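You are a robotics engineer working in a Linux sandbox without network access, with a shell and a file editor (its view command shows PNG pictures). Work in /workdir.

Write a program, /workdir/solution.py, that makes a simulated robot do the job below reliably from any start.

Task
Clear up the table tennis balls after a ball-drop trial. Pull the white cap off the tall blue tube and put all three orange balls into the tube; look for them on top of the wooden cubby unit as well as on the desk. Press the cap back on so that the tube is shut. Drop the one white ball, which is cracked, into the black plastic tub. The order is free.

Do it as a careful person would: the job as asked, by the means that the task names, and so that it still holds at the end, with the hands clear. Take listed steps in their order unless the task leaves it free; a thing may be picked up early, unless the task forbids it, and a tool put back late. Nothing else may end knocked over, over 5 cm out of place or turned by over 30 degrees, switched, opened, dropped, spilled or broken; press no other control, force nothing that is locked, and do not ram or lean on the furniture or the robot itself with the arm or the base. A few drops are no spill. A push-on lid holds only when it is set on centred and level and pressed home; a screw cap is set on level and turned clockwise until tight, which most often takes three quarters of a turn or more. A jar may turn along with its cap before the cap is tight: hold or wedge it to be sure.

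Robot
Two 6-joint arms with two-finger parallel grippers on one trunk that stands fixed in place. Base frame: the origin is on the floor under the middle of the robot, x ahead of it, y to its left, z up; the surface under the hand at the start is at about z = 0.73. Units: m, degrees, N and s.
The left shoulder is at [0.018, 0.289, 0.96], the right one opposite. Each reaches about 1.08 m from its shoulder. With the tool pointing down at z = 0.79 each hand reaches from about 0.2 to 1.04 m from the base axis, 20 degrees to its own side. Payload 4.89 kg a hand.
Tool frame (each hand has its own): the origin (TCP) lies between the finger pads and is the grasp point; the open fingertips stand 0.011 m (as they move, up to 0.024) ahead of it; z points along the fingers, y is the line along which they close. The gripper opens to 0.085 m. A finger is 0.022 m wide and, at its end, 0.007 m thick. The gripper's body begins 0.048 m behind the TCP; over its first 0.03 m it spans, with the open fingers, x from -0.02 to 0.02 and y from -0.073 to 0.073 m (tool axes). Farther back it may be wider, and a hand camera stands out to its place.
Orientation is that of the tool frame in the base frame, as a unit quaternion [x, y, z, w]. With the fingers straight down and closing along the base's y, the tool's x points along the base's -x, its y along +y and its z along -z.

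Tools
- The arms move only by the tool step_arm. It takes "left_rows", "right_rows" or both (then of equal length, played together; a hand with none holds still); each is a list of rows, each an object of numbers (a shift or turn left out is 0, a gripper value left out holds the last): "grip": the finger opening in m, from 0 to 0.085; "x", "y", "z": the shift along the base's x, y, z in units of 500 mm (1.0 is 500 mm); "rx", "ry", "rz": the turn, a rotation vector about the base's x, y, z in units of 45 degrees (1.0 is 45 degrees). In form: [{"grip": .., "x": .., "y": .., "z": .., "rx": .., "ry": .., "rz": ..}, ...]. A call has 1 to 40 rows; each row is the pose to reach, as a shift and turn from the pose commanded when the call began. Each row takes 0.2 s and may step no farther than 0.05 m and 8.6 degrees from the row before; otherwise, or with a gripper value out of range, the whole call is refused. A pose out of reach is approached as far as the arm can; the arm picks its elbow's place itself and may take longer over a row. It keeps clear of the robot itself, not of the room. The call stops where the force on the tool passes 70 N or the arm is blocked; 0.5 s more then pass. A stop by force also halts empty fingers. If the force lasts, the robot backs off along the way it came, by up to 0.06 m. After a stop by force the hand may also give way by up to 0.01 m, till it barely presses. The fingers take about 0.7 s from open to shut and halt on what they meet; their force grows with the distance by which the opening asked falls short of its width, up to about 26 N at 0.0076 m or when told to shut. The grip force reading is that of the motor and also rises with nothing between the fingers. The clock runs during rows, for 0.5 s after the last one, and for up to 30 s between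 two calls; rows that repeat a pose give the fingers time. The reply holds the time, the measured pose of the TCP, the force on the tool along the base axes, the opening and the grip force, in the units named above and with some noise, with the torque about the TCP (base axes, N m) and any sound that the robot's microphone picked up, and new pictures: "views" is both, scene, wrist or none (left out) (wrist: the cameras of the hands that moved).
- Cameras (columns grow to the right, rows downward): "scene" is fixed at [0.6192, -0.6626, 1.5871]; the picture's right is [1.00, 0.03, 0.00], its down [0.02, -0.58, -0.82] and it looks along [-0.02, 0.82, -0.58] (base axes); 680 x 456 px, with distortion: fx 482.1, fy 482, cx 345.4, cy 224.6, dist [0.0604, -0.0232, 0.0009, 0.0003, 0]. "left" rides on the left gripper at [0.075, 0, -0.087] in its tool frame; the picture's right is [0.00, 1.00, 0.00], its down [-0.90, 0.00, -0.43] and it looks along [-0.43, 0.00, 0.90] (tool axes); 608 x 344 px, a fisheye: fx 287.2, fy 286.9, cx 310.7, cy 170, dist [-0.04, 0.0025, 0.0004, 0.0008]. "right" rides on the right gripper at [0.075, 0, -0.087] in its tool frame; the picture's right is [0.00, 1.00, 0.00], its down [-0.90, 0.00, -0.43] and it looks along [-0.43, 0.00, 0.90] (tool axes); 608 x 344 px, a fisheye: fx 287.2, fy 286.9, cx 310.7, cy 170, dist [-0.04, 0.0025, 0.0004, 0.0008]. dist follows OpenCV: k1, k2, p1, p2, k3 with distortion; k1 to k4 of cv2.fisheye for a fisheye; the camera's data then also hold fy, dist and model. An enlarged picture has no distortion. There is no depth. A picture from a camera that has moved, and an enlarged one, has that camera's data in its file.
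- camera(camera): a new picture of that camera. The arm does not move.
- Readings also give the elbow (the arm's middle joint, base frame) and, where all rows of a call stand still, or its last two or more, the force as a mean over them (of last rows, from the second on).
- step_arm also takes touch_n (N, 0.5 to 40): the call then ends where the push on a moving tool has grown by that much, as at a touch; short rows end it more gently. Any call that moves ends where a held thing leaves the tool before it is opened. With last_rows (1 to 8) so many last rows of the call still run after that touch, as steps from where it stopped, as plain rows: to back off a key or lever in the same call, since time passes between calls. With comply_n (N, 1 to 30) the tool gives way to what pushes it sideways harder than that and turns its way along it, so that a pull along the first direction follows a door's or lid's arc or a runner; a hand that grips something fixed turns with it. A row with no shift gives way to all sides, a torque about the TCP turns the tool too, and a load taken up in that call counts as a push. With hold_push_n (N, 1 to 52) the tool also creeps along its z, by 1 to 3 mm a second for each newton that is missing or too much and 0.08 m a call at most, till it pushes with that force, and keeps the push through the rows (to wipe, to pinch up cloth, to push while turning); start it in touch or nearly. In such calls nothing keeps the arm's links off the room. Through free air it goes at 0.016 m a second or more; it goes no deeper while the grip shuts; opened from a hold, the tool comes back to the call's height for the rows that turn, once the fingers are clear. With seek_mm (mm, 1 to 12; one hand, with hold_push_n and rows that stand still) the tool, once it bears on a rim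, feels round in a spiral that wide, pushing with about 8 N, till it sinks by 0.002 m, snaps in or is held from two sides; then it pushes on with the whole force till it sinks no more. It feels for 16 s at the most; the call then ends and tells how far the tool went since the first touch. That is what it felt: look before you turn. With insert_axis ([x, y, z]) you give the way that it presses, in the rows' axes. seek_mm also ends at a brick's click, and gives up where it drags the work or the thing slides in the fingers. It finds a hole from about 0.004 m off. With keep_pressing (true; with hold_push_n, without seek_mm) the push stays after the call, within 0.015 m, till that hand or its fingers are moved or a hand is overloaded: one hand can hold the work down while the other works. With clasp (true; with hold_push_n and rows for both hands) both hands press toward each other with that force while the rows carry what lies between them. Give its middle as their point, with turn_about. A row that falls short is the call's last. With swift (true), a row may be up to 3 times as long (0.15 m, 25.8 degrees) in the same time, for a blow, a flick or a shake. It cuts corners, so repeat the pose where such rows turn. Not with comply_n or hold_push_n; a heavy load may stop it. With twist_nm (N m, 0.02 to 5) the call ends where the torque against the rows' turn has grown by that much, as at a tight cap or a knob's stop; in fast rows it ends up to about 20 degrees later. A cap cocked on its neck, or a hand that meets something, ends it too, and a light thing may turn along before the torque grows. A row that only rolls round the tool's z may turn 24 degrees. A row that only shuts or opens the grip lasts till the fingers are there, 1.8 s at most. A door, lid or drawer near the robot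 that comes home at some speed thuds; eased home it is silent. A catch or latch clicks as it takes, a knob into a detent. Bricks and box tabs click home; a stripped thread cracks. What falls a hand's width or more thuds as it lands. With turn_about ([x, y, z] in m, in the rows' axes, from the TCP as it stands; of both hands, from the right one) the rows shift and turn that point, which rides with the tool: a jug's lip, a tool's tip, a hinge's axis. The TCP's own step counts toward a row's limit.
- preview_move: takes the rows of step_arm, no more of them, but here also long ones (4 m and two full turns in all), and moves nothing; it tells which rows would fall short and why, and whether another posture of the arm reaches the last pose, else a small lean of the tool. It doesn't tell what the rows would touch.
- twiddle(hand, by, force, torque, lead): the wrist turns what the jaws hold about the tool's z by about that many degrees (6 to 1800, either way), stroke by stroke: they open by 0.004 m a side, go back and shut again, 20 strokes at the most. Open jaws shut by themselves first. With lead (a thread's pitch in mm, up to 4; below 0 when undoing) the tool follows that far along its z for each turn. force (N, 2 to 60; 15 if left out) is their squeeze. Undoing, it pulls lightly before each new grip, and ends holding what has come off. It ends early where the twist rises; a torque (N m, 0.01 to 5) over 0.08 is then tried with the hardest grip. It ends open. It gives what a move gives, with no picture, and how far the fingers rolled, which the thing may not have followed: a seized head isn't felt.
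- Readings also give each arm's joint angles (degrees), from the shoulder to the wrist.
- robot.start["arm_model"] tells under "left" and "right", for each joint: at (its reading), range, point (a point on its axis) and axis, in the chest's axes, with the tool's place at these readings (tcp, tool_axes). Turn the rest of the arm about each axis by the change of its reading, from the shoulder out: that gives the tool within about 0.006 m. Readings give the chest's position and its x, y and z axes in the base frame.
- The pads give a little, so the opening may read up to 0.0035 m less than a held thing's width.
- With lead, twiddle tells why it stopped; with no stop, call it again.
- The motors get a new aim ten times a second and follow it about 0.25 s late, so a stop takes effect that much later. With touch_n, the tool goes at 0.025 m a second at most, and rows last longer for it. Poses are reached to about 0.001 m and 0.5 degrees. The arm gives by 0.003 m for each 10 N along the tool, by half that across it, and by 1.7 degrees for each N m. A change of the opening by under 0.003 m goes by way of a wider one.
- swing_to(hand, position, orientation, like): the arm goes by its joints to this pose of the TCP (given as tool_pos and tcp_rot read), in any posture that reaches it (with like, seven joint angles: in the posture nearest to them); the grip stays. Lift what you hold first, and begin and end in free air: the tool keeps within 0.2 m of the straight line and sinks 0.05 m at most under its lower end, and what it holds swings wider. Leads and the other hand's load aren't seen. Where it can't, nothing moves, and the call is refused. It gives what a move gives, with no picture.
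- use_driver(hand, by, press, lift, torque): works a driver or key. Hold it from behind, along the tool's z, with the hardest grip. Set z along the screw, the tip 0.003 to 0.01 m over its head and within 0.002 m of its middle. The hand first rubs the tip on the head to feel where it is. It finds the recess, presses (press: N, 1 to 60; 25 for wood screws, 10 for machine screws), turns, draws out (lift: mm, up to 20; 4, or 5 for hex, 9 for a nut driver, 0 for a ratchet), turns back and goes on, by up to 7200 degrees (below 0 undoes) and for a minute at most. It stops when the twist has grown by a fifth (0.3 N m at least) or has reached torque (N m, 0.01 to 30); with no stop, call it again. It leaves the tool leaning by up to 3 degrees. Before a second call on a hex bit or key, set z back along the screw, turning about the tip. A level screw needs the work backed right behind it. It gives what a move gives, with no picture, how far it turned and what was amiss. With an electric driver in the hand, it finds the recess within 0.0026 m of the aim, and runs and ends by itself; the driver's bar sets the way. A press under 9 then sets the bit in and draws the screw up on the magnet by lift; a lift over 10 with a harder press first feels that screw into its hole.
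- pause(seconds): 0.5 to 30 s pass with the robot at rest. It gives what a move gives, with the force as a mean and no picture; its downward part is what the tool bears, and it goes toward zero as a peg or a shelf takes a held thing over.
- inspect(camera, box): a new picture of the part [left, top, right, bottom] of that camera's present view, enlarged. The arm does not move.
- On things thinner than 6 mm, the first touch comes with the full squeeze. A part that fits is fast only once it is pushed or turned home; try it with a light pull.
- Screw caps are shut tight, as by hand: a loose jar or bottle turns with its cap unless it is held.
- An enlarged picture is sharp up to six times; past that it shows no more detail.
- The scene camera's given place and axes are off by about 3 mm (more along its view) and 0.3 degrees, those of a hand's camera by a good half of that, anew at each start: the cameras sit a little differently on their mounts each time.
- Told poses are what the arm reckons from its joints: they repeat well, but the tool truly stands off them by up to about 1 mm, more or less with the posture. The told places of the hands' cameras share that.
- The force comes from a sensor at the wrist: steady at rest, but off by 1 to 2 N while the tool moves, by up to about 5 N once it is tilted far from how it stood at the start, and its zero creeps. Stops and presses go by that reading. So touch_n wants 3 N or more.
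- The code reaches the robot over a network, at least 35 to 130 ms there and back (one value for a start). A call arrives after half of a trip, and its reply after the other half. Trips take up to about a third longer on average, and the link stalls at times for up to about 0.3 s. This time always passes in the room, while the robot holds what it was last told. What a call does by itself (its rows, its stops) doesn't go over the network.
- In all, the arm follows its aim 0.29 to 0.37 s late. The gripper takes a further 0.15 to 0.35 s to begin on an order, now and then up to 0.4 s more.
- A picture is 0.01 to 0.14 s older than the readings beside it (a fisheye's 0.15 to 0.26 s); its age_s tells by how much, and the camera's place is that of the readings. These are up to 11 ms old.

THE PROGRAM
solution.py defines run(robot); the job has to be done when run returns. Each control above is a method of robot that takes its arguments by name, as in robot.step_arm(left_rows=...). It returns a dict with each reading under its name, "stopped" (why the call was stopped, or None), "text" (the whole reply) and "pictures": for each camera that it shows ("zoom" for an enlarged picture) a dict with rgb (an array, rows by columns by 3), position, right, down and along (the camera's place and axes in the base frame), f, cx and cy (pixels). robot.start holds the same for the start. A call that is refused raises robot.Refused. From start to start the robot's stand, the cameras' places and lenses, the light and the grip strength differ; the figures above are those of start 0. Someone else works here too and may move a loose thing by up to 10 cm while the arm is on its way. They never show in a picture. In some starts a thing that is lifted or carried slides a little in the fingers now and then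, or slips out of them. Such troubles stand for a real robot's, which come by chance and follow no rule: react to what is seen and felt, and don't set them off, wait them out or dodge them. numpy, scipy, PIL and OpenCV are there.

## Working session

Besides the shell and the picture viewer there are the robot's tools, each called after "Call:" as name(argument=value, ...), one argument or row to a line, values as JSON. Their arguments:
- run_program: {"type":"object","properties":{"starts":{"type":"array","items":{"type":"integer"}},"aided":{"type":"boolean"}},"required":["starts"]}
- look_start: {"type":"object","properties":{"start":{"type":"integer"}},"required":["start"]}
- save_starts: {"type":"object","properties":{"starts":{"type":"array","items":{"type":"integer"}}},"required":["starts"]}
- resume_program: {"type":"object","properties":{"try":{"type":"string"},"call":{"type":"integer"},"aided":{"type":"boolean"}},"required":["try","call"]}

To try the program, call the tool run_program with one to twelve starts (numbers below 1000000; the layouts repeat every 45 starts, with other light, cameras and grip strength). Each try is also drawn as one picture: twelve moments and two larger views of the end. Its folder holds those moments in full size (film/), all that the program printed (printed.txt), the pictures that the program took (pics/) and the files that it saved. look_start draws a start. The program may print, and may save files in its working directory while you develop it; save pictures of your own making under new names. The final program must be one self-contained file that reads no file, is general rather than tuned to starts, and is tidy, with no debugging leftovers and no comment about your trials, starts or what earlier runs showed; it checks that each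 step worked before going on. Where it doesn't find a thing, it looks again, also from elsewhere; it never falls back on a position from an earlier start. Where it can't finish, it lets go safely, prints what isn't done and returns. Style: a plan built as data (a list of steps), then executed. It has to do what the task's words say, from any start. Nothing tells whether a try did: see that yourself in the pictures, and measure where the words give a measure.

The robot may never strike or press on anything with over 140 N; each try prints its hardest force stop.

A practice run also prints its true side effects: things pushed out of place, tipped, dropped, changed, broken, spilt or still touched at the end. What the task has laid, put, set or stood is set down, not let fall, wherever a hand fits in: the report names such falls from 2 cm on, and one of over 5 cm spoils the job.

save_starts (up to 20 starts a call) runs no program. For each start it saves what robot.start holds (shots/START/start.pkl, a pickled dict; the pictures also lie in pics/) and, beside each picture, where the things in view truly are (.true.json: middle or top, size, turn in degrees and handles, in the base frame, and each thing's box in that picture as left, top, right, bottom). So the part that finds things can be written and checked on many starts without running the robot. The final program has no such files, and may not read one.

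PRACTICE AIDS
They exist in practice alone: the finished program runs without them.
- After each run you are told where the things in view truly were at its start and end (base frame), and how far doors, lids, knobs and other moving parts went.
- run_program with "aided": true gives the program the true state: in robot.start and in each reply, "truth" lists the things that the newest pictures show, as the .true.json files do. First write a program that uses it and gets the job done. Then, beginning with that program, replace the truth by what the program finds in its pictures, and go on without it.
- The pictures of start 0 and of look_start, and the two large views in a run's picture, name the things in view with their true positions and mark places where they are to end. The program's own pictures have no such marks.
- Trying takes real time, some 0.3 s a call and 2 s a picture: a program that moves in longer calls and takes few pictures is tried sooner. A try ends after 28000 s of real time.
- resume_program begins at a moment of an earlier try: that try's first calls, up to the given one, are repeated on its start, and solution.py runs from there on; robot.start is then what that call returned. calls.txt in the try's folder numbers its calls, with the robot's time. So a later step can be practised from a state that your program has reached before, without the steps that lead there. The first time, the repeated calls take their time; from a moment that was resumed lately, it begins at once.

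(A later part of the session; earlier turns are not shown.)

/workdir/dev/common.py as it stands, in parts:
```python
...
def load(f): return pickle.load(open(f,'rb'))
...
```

Call:
run_program(
  starts=[38,39,40,41,42,43,44,1001,20502,333333,747474,999001],
)

```text
start 38: the program ran to its end; ended at 225 s after 156 calls; force stops 0; side effects: none; picture: runs/014_start38/film.png
truly, at the start (base frame, m): ball tube middle [0.5, -0.12, 0.797], turned 180.0 degrees; table tennis ball middle [0.942, 0.13, 1.046], turned 44.0 degrees; table tennis ball middle [0.57, 0.085, 0.754], turned -15.0 degrees; table tennis ball middle [0.585, 0.02, 0.754], turned 179.0 degrees; cracked ball middle [0.646, 0.003, 0.751], turned -83.0 degrees; plastic tub middle [0.817, 0.212, 0.956], turned 180.0 degrees; ball tube cap middle [0.5, -0.12, 0.868], turned 180.0 degrees
truly, at the end (base frame, m): ball tube middle [0.5, -0.12, 0.797], turned -180.0 degrees; cracked ball middle [0.824, 0.216, 0.908], turned -28.0 degrees; plastic tub middle [0.817, 0.212, 0.956], turned 180.0 degrees; ball tube cap middle [0.5, -0.121, 0.868], turned -157.0 degrees; usb stick middle [0.586, -0.125, 0.734], turned -110.0 degrees; gamepad plug middle [0.673, -0.361, 0.742], turned 13.0 degrees; ball tray middle [0.61, 0.07, 0.746], turned 180.0 degrees; wooden riser middle [0.817, 0.212, 0.809], turned 180.0 degrees
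truly, parts that move: space bar slides from 0 (shut) to 1 (open) mm: -0 at the start, -0 to -0 on the way, -0 at the end
The job is done.

start 39: the program ran to its end; ended at 221 s after 159 calls; force stops 0; side effects: none; picture: runs/014_start39/film.png
truly, at the start (base frame, m): ball tube middle [0.5, -0.12, 0.797], turned -180.0 degrees; table tennis ball middle [0.942, 0.13, 1.046], turned 44.0 degrees; table tennis ball middle [0.57, 0.085, 0.754], turned -15.0 degrees; table tennis ball middle [0.585, 0.02, 0.754], turned 179.0 degrees; cracked ball middle [0.646, 0.003, 0.751], turned -83.0 degrees; plastic tub middle [0.817, 0.212, 0.956], turned -180.0 degrees
truly, at the end (base frame, m): ball tube middle [0.5, -0.12, 0.797], turned -180.0 degrees; cracked ball middle [0.827, 0.22, 0.908], turned -28.0 degrees; plastic tub middle [0.817, 0.212, 0.956], turned -180.0 degrees; ball tube cap middle [0.5, -0.12, 0.868], turned -157.0 degrees; usb stick middle [0.586, -0.125, 0.734], turned -110.0 degrees; gamepad plug middle [0.673, -0.361, 0.742], turned 13.0 degrees; ball tray middle [0.61, 0.07, 0.746], turned -180.0 degrees; wooden riser middle [0.817, 0.212, 0.809], turned -180.0 degrees
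truly, parts that move: glue gun power button slides from 0 (shut) to 2 (open) mm: -0 at the start, -0 to -0 on the way, -0 at the end; space bar slides from 0 (shut) to 1 (open) mm: -0 at the start, -0 to -0 on the way, -0 at the end
The job is done.

start 40: the program ran to its end; ended at 230 s after 159 calls; force stops 0; side effects: none; picture: runs/014_start40/film.png
truly, at the start (base frame, m): ball tube middle [0.5, -0.12, 0.797], turned 180.0 degrees; table tennis ball middle [0.942, 0.13, 1.046], turned 44.0 degrees; table tennis ball middle [0.57, 0.085, 0.754], turned -15.0 degrees; table tennis ball middle [0.585, 0.02, 0.754], turned 179.0 degrees; cracked ball middle [0.646, 0.003, 0.751], turned -83.0 degrees; plastic tub middle [0.817, 0.212, 0.956], turned 180.0 degrees
truly, at the end (base frame, m): ball tube middle [0.5, -0.12, 0.797], turned -180.0 degrees; plastic tub middle [0.817, 0.212, 0.956], turned 180.0 degrees; ball tube cap middle [0.5, -0.12, 0.868], turned -157.0 degrees; usb stick middle [0.586, -0.125, 0.734], turned -110.0 degrees; gamepad plug middle [0.673, -0.361, 0.742], turned 13.0 degrees; ball tray middle [0.61, 0.07, 0.746], turned 180.0 degrees; wooden riser middle [0.817, 0.212, 0.809], turned 180.0 degrees
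truly, parts that move: glue gun trigger slides from 0 (shut) to 7 (open) mm: -0 at the start, -0 to -0 on the way, -0 at the end; space bar slides from 0 (shut) to 1 (open) mm: -0 at the start, -0 to -0 on the way, -0 at the end
The job is done.

start 41: the program ran to its end; ended at 221 s after 169 calls; force stops 0; side effects: none; picture: runs/014_start41/film.png
truly, at the start (base frame, m): ball tube middle [0.5, -0.12, 0.797], turned 180.0 degrees; table tennis ball middle [0.942, 0.13, 1.046], turned 44.0 degrees; table tennis ball middle [0.57, 0.085, 0.754], turned -15.0 degrees; table tennis ball middle [0.585, 0.02, 0.754], turned 179.0 degrees; cracked ball middle [0.646, 0.003, 0.751], turned -83.0 degrees; plastic tub middle [0.817, 0.212, 0.956], turned 180.0 degrees; ball tube cap middle [0.5, -0.12, 0.868], turned 180.0 degrees
truly, at the end (base frame, m): ball tube middle [0.5, -0.12, 0.797], turned -180.0 degrees; cracked ball middle [0.831, 0.217, 0.909], turned -30.0 degrees; plastic tub middle [0.817, 0.212, 0.956], turned 180.0 degrees; ball tube cap middle [0.5, -0.12, 0.868], turned -157.0 degrees; usb stick middle [0.586, -0.125, 0.734], turned -110.0 degrees; gamepad plug middle [0.673, -0.361, 0.742], turned 13.0 degrees; ball tray middle [0.61, 0.07, 0.746], turned 180.0 degrees; wooden riser middle [0.817, 0.212, 0.809], turned 180.0 degrees
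truly, parts that move: space bar slides from 0 (shut) to 1 (open) mm: -0 at the start, -0 to -0 on the way, -0 at the end
The job is done.

start 42: the program ran to its end; ended at 222 s after 156 calls; force stops 0; side effects: none; picture: runs/014_start42/film.png
truly, at the start (base frame, m): ball tube middle [0.5, -0.12, 0.797], turned -180.0 degrees; table tennis ball middle [0.942, 0.13, 1.046], turned 44.0 degrees; table tennis ball middle [0.57, 0.085, 0.754], turned -15.0 degrees; table tennis ball middle [0.585, 0.02, 0.754], turned 179.0 degrees; cracked ball middle [0.646, 0.003, 0.751], turned -83.0 degrees; plastic tub middle [0.817, 0.212, 0.956], turned -180.0 degrees; ball tube cap middle [0.5, -0.12, 0.868], turned -180.0 degrees
truly, at the end (base frame, m): ball tube middle [0.5, -0.12, 0.797], turned -180.0 degrees; cracked ball middle [0.825, 0.213, 0.908], turned -29.0 degrees; plastic tub middle [0.817, 0.212, 0.956], turned 180.0 degrees; ball tube cap middle [0.5, -0.12, 0.868], turned -156.0 degrees; usb stick middle [0.586, -0.125, 0.734], turned -110.0 degrees; gamepad plug middle [0.673, -0.361, 0.742], turned 13.0 degrees; ball tray middle [0.61, 0.07, 0.746], turned -180.0 degrees; wooden riser middle [0.817, 0.212, 0.809], turned 180.0 degrees
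truly, parts that move: space bar slides from 0 (shut) to 1 (open) mm: -0 at the start, -0 to -0 on the way, -0 at the end
The job is done.

start 43: the program ran to its end; ended at 229 s after 156 calls; force stops 0; side effects: none; picture: runs/014_start43/film.png
truly, at the start (base frame, m): ball tube middle [0.5, -0.12, 0.797], turned -180.0 degrees; table tennis ball middle [0.942, 0.13, 1.046], turned 44.0 degrees; table tennis ball middle [0.57, 0.085, 0.754], turned -15.0 degrees; table tennis ball middle [0.585, 0.02, 0.754], turned 179.0 degrees; cracked ball middle [0.646, 0.003, 0.751], turned -83.0 degrees; plastic tub middle [0.817, 0.212, 0.956], turned -180.0 degrees
truly, at the end (base frame, m): ball tube middle [0.5, -0.12, 0.797], turned -180.0 degrees; cracked ball middle [0.831, 0.214, 0.909], turned -31.0 degrees; plastic tub middle [0.817, 0.212, 0.956], turned -180.0 degrees; ball tube cap middle [0.5, -0.12, 0.868], turned -158.0 degrees; usb stick middle [0.586, -0.125, 0.734], turned -110.0 degrees; gamepad plug middle [0.673, -0.361, 0.742], turned 13.0 degrees; ball tray middle [0.61, 0.07, 0.746], turned -180.0 degrees; wooden riser middle [0.817, 0.212, 0.809], turned -180.0 degrees
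truly, parts that move: space bar slides from 0 (shut) to 1 (open) mm: -0 at the start, -0 to -0 on the way, -0 at the end
The job is done.

start 44: the program ran to its end; ended at 229 s after 156 calls; force stops 0; side effects: none; picture: runs/014_start44/film.png
truly, at the start (base frame, m): ball tube middle [0.5, -0.12, 0.797], turned 180.0 degrees; table tennis ball middle [0.942, 0.13, 1.046], turned 44.0 degrees; table tennis ball middle [0.57, 0.085, 0.754], turned -15.0 degrees; table tennis ball middle [0.585, 0.02, 0.754], turned 179.0 degrees; cracked ball middle [0.646, 0.003, 0.751], turned -83.0 degrees; plastic tub middle [0.817, 0.212, 0.956], turned 180.0 degrees; ball tube cap middle [0.5, -0.12, 0.868], turned 180.0 degrees
truly, at the end (base frame, m): ball tube middle [0.5, -0.12, 0.797], turned -180.0 degrees; plastic tub middle [0.817, 0.212, 0.956], turned 180.0 degrees; ball tube cap middle [0.5, -0.12, 0.868], turned -157.0 degrees; usb stick middle [0.586, -0.125, 0.734], turned -110.0 degrees; gamepad plug middle [0.673, -0.361, 0.742], turned 13.0 degrees; ball tray middle [0.61, 0.07, 0.746], turned 180.0 degrees; wooden riser middle [0.817, 0.212, 0.809], turned 180.0 degrees
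truly, parts that move: space bar slides from 0 (shut) to 1 (open) mm: -0 at the start, -0 to -0 on the way, -0 at the end
The job is done.

start 1001: the program ran to its end; ended at 221 s after 156 calls; force stops 0; side effects: none; picture: runs/014_start1001/film.png
truly, at the start (base frame, m): ball tube middle [0.5, -0.12, 0.797], turned -180.0 degrees; table tennis ball middle [0.942, 0.13, 1.046], turned 44.0 degrees; table tennis ball middle [0.57, 0.085, 0.754], turned -15.0 degrees; table tennis ball middle [0.585, 0.02, 0.754], turned 179.0 degrees; cracked ball middle [0.646, 0.003, 0.751], turned -83.0 degrees; plastic tub middle [0.817, 0.212, 0.956], turned -180.0 degrees; ball tube cap middle [0.5, -0.12, 0.868], turned -180.0 degrees
truly, at the end (base frame, m): ball tube middle [0.501, -0.12, 0.797], turned -180.0 degrees; plastic tub middle [0.817, 0.212, 0.956], turned -180.0 degrees; ball tube cap middle [0.501, -0.12, 0.868], turned -169.0 degrees; usb stick middle [0.586, -0.125, 0.734], turned -110.0 degrees; gamepad plug middle [0.673, -0.361, 0.742], turned 13.0 degrees; ball tray middle [0.61, 0.07, 0.746], turned -180.0 degrees; wooden riser middle [0.817, 0.212, 0.809], turned -180.0 degrees
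The job is done.

start 20502: the program ran to its end; ended at 223 s after 156 calls; force stops 0; side effects: none; picture: runs/014_start20502/film.png
truly, at the start (base frame, m): ball tube middle [0.5, -0.12, 0.797], turned 180.0 degrees; table tennis ball middle [0.942, 0.13, 1.046], turned 44.0 degrees; table tennis ball middle [0.57, 0.085, 0.754], turned -15.0 degrees; table tennis ball middle [0.585, 0.02, 0.754], turned 179.0 degrees; cracked ball middle [0.646, 0.003, 0.751], turned -83.0 degrees; plastic tub middle [0.817, 0.212, 0.956], turned 180.0 degrees
truly, at the end (base frame, m): ball tube middle [0.5, -0.12, 0.797], turned -180.0 degrees; cracked ball middle [0.828, 0.215, 0.909], turned -31.0 degrees; plastic tub middle [0.817, 0.212, 0.956], turned 180.0 degrees; ball tube cap middle [0.5, -0.12, 0.868], turned -156.0 degrees; usb stick middle [0.586, -0.125, 0.734], turned -110.0 degrees; gamepad plug middle [0.673, -0.361, 0.742], turned 13.0 degrees; ball tray middle [0.61, 0.07, 0.746], turned 180.0 degrees; wooden riser middle [0.817, 0.212, 0.809], turned 180.0 degrees
truly, parts that move: space bar slides from 0 (shut) to 1 (open) mm: -0 at the start, -0 to -0 on the way, -0 at the end
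The job is done.

start 333333: the program ran to its end; ended at 219 s after 157 calls; force stops 0; side effects: none; picture: runs/014_start333333/film.png
truly, at the start (base frame, m): ball tube middle [0.55, -0.12, 0.797], turned 180.0 degrees; table tennis ball middle [0.992, 0.13, 1.046], turned 44.0 degrees; table tennis ball middle [0.62, 0.085, 0.754], turned -15.0 degrees; table tennis ball middle [0.635, 0.02, 0.754], turned 179.0 degrees; cracked ball middle [0.696, 0.003, 0.751], turned -83.0 degrees; plastic tub middle [0.867, 0.212, 0.956], turned 180.0 degrees; ball tube cap middle [0.55, -0.12, 0.868], turned 180.0 degrees
truly, at the end (base frame, m): ball tube middle [0.55, -0.12, 0.797], turned 180.0 degrees; plastic tub middle [0.867, 0.212, 0.956], turned 180.0 degrees; ball tube cap middle [0.55, -0.12, 0.868], turned -156.0 degrees; usb stick middle [0.636, -0.125, 0.734], turned -110.0 degrees; gamepad plug middle [0.723, -0.361, 0.742], turned 13.0 degrees; ball tray middle [0.66, 0.07, 0.746], turned 180.0 degrees
truly, parts that move: space bar slides from 0 (shut) to 1 (open) mm: -0 at the start, -0 to -0 on the way, -0 at the end
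The job is done.

start 747474: the program ran to its end; ended at 225 s after 155 calls; force stops 0; side effects: none; picture: runs/014_start747474/film.png
truly, at the start (base frame, m): ball tube middle [0.5, -0.07, 0.797], turned 180.0 degrees; table tennis ball middle [0.942, 0.18, 1.046], turned 44.0 degrees; table tennis ball middle [0.57, 0.135, 0.754], turned -15.0 degrees; table tennis ball middle [0.585, 0.07, 0.754], turned 179.0 degrees; cracked ball middle [0.646, 0.053, 0.751], turned -83.0 degrees; plastic tub middle [0.817, 0.262, 0.956], turned 180.0 degrees; ball tube cap middle [0.5, -0.07, 0.868], turned 180.0 degrees
truly, at the end (base frame, m): ball tube middle [0.501, -0.071, 0.797], turned 179.0 degrees; plastic tub middle [0.817, 0.262, 0.956], turned 180.0 degrees; ball tube cap middle [0.501, -0.071, 0.868], turned -160.0 degrees; usb stick middle [0.586, -0.075, 0.734], turned -110.0 degrees; gamepad plug middle [0.673, -0.311, 0.742], turned 13.0 degrees; ball tray middle [0.61, 0.12, 0.746], turned 180.0 degrees; wooden riser middle [0.817, 0.262, 0.809], turned 180.0 degrees
truly, parts that move: glue gun trigger slides from 0 (shut) to 7 (open) mm: -0 at the start, -0 to -0 on the way, -0 at the end; glue gun power button slides from 0 (shut) to 2 (open) mm: -0 at the start, -0 to -0 on the way, -0 at the end; space bar slides from 0 (shut) to 1 (open) mm: -0 at the start, -0 to -0 on the way, -0 at the end
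The job is done.

start 999001: the program ran to its end; ended at 222 s after 158 calls; force stops 0; side effects: none; picture: runs/014_start999001/film.png
truly, at the start (base frame, m): ball tube middle [0.5, -0.07, 0.797], turned 180.0 degrees; table tennis ball middle [0.942, 0.18, 1.046], turned 44.0 degrees; table tennis ball middle [0.57, 0.135, 0.754], turned -15.0 degrees; table tennis ball middle [0.585, 0.07, 0.754], turned 179.0 degrees; cracked ball middle [0.646, 0.053, 0.751], turned -83.0 degrees; plastic tub middle [0.817, 0.262, 0.956], turned 180.0 degrees; ball tube cap middle [0.5, -0.07, 0.868], turned 180.0 degrees
truly, at the end (base frame, m): ball tube middle [0.5, -0.07, 0.797], turned -180.0 degrees; plastic tub middle [0.817, 0.262, 0.956], turned 180.0 degrees; ball tube cap middle [0.5, -0.07, 0.868], turned -159.0 degrees; usb stick middle [0.586, -0.075, 0.734], turned -110.0 degrees; gamepad plug middle [0.673, -0.311, 0.742], turned 13.0 degrees; ball tray middle [0.61, 0.12, 0.746], turned 180.0 degrees; wooden riser middle [0.817, 0.262, 0.809], turned 180.0 degrees
truly, parts that move: space bar slides from 0 (shut) to 1 (open) mm: -0 at the start, -0 to -0 on the way, -0 at the end
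The job is done.
```

```bash
cd /workdir; ls runs/014_start41 runs/014_start41/pics | head -80; cat runs/014_start41/printed.txt; diff <(cut -c1-60 runs/014_start41/calls.txt | awk '{print $2,$3}' ) <(cut -c1-60 runs/014_start42/calls.txt| awk '{print $2,$3}') | head -40; head -20 runs/014_start41/calls.txt | cut -c1-200; cat dev/mr.py
```

```text
runs/014_start41:
calls.txt
film
film.png
pics
printed.txt
solution.py

runs/014_start41/pics:
000_left.json
000_left.png
000_right.json
000_right.png
000_scene.json
000_scene.png
003_left.json
003_left.png
007_left.json
007_left.png
010_left.json
010_left.png
016_left.json
016_left.png
020_left.json
020_left.png
029_left.json
029_left.png
032_left.json
032_left.png
038_left.json
038_left.png
043_left.json
043_left.png
047_right.json
047_right.png
050_right.json
050_right.png
054_right.json
054_right.png
059_left.json
059_left.png
061_right.json
061_right.png
067_right.json
067_right.png
069_right.json
069_right.png
073_left.json
073_left.png
084_left.json
084_left.png
088_left.json
088_left.png
096_left.json
096_left.png
103_left.json
103_left.png
107_left.json
107_left.png
110_left.json
110_left.png
118_left.json
118_left.png
125_left.json
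125_left.png
130_left.json
130_left.png
134_left.json
134_left.png
142_left.json
142_left.png
148_left.json
148_left.png
151_right.json
151_right.png
156_left.json
156_left.png
160_left.json
160_left.png
168_right.json
The job is done.
1,72c1,67
< 2.5 s
< 3.5 s
< 3.6 s
< 6.1 s
< 7.1 s
< 7.2 s
< 10.0 s
< 11.1 s
< 11.1 s
< 17.9 s
< 21.7 s
< 22.8 s
< 22.8 s
< 26.1 s
< 27.1 s
< 27.1 s
< 28.0 s
< 29.9 s
< 31.1 s
< 32.5 s
< 36.7 s
< 37.7 s
< 37.8 s
< 39.0 s
< 40.1 s
< 40.1 s
< 44.4 s
< 45.6 s
< 47.9 s
< 48.9 s
< 49.0 s
< 50.8 s
< 53.2 s
< 54.3 s
< 54.3 s
< 57.7 s
< 58.8 s
< 58.8 s
< 60.8 s
1 2.5 s step_arm
2 3.5 s pause
3 3.6 s camera
4 6.1 s step_arm
5 7.1 s pause
6 7.2 s camera
7 10.0 s step_arm
8 11.1 s pause
9 11.1 s camera
10 17.9 s step_arm
11 21.7 s step_arm
12 22.8 s pause
13 22.8 s camera
14 26.1 s step_arm
15 27.1 s pause
16 27.1 s camera
17 28.0 s step_arm
18 29.9 s step_arm
19 31.1 s step_arm
20 32.5 s step_arm
import pickle, sys, cv2, glob, os, numpy as np
out=sys.argv[1]; ims=[]
cols=int(os.environ.get('C',3)); sc=float(os.environ.get('S',1))
for f in sys.argv[2:]:
    if f.endswith('.pkl'):
        d=pickle.load(open(f,'rb')); L=[p['rgb'][:,:,::-1].copy() for p in d['pictures'].values()]
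    else: L=[cv2.imread(f)]
    for im in L:
        im=cv2.resize(im,None,fx=sc,fy=sc,interpolation=cv2.INTER_AREA if sc<1 else cv2.INTER_CUBIC)
        cv2.putText(im,os.path.basename(f)[:-4],(5,20),0,0.5,(0,255,255),1); ims.append(im)
h=max(i.shape[0] for i in ims); w=max(i.shape[1] for i in ims)
ims=[np.pad(i,((0,h-i.shape[0]),(0,w-i.shape[1]),(0,0))) for i in ims]
while len(ims)%cols: ims.append(ims[0]*0)
cv2.imwrite(out,np.vstack([np.hstack(ims[i:i+cols]) for i in range(0,len(ims),cols)]))
```

View /workdir/runs/014_start40/film.png

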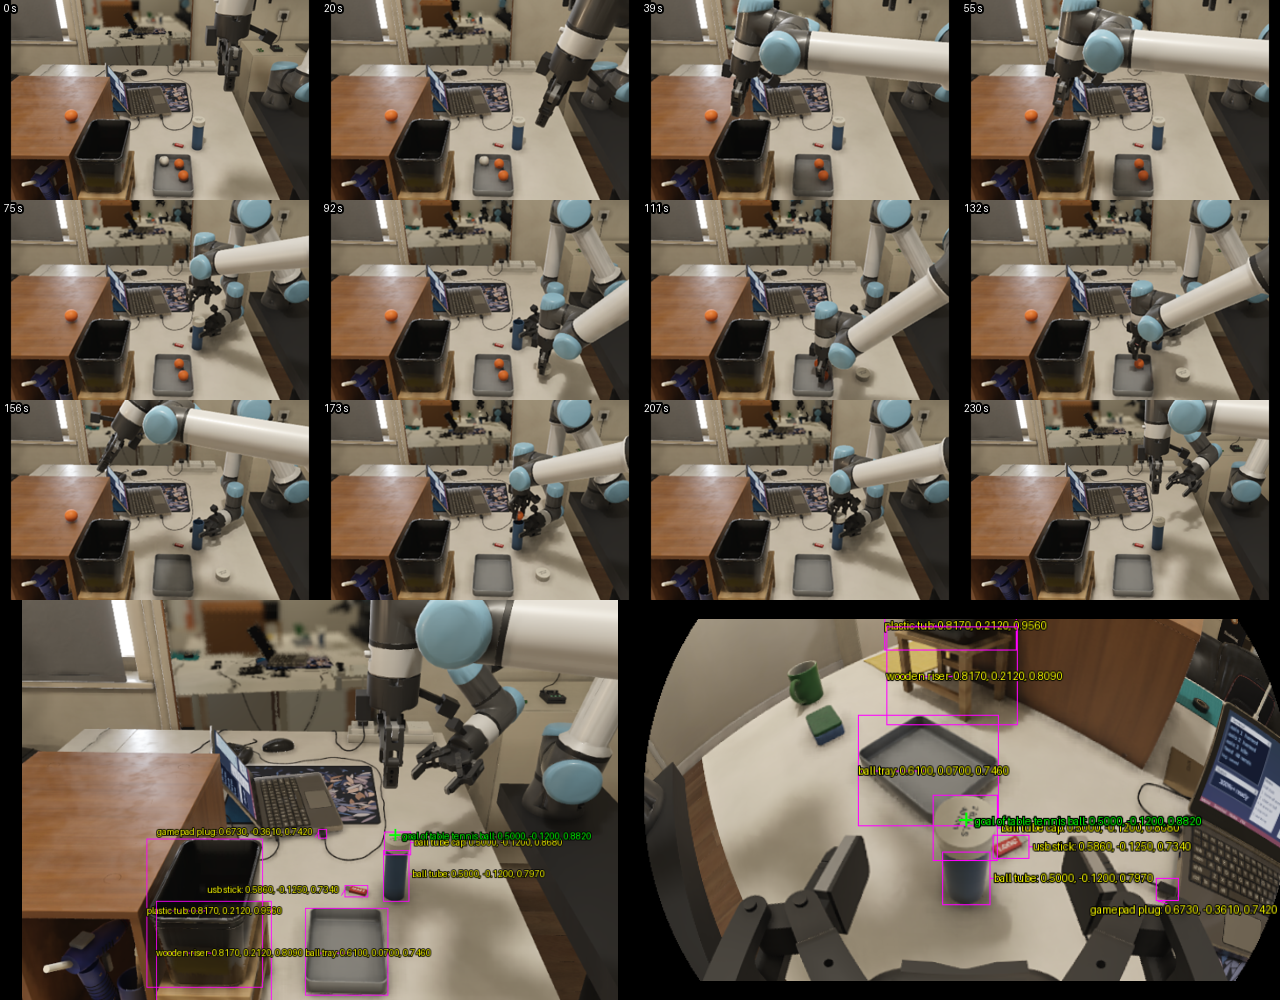

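```bash
cd /workdir; cat runs/014_start41/pics/038_left.json | head -c 700; echo; cat > dev/verify.py <<'EOF'
"""contact sheet per try: view into the tub, last view down the tube, side view of the shut cap"""
import sys, glob, json, cv2, numpy as np, os
rows=[]
for d in sorted(glob.glob(sys.argv[1])):
    pics=[(f,json.load(open(f))) for f in sorted(glob.glob(d+'/pics/*.json')) if not f.endswith('true.json')]
    def pos(j): return np.array(j.get('position') or j['camera']['position'])
    R=[(f,j) for f,j in pics if 'right' in os.path.basename(f)]
    L=[(f,j) for f,j in pics if 'left' in os.path.basename(f)]
    first_right=R[1][0] if len(R)>1 else 'z'
    tub=[f for f,j in L if f<first_right and pos(j)[0]>0.62 and 1.15<pos(j)[2]<1.26][-1:]
    down=[f for f,j in L if 1.0<pos(j)[2]<1.03 and pos(j)[1]<-0.0 and abs(pos(j)[0]-0.52)<0.12]
    ims=[]
    for f,box in [(tub[0] if tub else None,(180,60,440,320)),(down[-1] if down else None,(230,200,390,344)),(R[-2][0],(180,20,440,280))]:
        im=np.zeros((160,160,3),np.uint8) if f is None else cv2.resize(cv2.imread(f[:-4]+'png')[box[1]:box[3],box[0]:box[2]],(160,160),interpolation=cv2.INTER_AREA)
        ims.append(im)
    im=np.hstack(ims); cv2.putText(im,d.split('start')[-1],(3,14),0,0.5,(0,255,255),1); rows.append(im)
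while len(rows)%3: rows.append(rows[0]*0)
cv2.imwrite(sys.argv[2],np.vstack([np.hstack(rows[i:i+3]) for i in range(0,len(rows),3)]))
EOF
python3 dev/verify.py 'runs/014_*' dev/v014.png; diff <(awk '{print $4}' runs/014_start41/calls.txt) <(awk '{print $4}' runs/014_start42/calls.txt) | head -40; sed -n 125,169p runs/014_start41/calls.txt
```

```text
{"position": [0.7208, 0.2153, 1.2008], "right": [0.005, 1.0, 0.002], "down": [0.7615, -0.0052, 0.6482], "along": [0.6482, -0.0016, -0.7615], "f": 287.2, "cx": 310.7, "cy": 170.0, "fy": 286.9, "dist": [-0.04, 0.0025, 0.0004, 0.0008], "model": "fisheye", "age_s": 0.2}
146,158d145
< pause
< camera
< step_arm
< pause
< camera
< step_arm
< pause
< camera
< step_arm
< pause
< camera
< step_arm
< step_arm
125 167.8 s pause
126 167.9 s camera
127 169.0 s step_arm
128 170.6 s step_arm
129 172.9 s step_arm
130 173.9 s pause
131 174.0 s camera
132 177.2 s step_arm
133 178.3 s pause
134 178.3 s camera
135 179.2 s step_arm
136 181.5 s step_arm
137 183.5 s step_arm
138 184.8 s step_arm
139 187.4 s step_arm
140 188.4 s pause
141 188.5 s camera
142 189.7 s step_arm
143 190.8 s pause
144 190.8 s camera
145 192.0 s step_arm
146 193.0 s pause
147 193.1 s camera
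148 194.2 s step_arm
149 195.3 s pause
150 195.3 s camera
151 196.6 s step_arm
152 197.6 s pause
153 197.7 s camera
154 198.9 s step_arm
155 199.9 s pause
156 200.0 s camera
157 201.2 s step_arm
158 204.4 s step_arm
159 206.6 s step_arm
160 208.9 s step_arm
161 210.1 s step_arm
162 211.0 s step_arm
163 212.0 s pause
164 212.1 s camera
165 215.4 s step_arm
166 217.0 s step_arm
167 220.2 s step_arm
168 221.3 s pause
169 221.3 s camera
```

View /workdir/dev/v014.png

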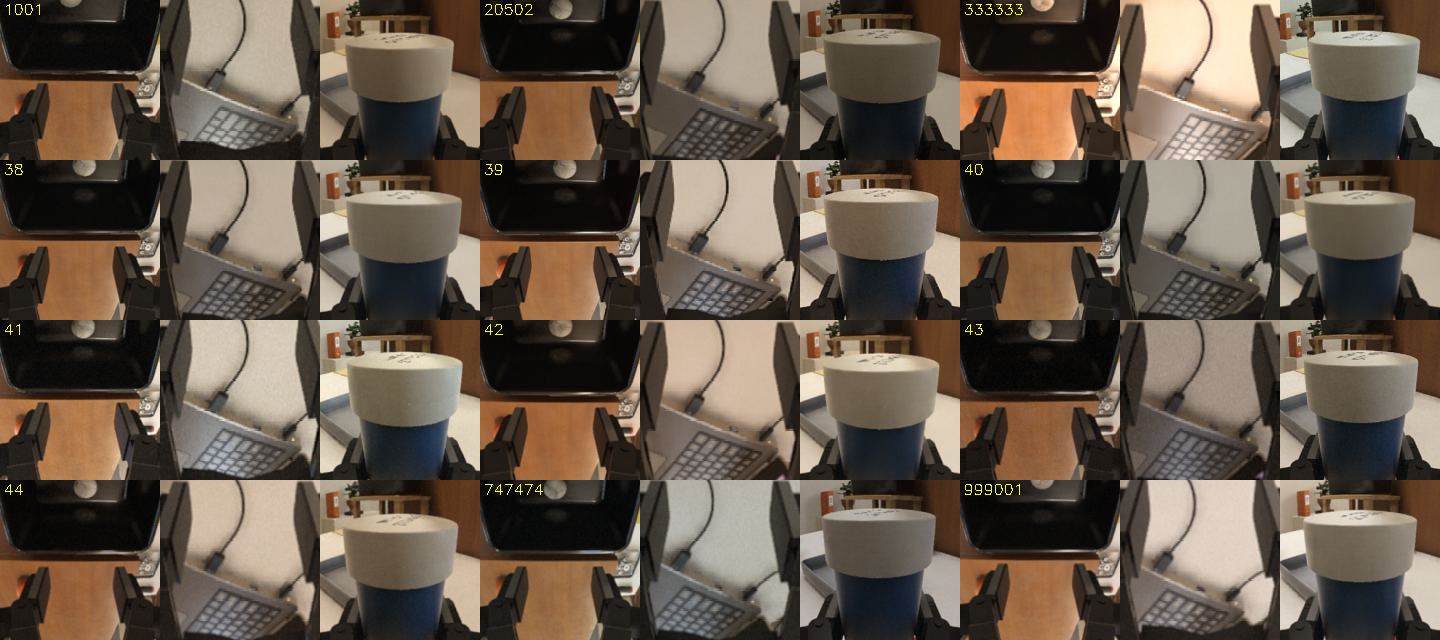

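```bash
cd /workdir; sed -i 's/(180,60,440,320)/(210,0,410,200)/; s/(230,200,390,344)/(260,0,360,100)/' dev/verify.py; python3 dev/verify.py 'runs/014_*' dev/v014.png; ls runs/014_start41/pics | grep right.png | tail -12; cd runs/014_start41/pics; for f in $(ls *right.png | tail -8); do echo $f; done; cd /workdir; C=4 S=0.6 python3 dev/mr.py dev/m1.png $(ls runs/014_start41/pics/*right.png | tail -8)
```

```text
061_right.png
067_right.png
069_right.png
151_right.png
168_right.png
171_right.png
174_right.png
177_right.png
181_right.png
184_right.png
193_right.png
199_right.png
168_right.png
171_right.png
174_right.png
177_right.png
181_right.png
184_right.png
193_right.png
199_right.png
```

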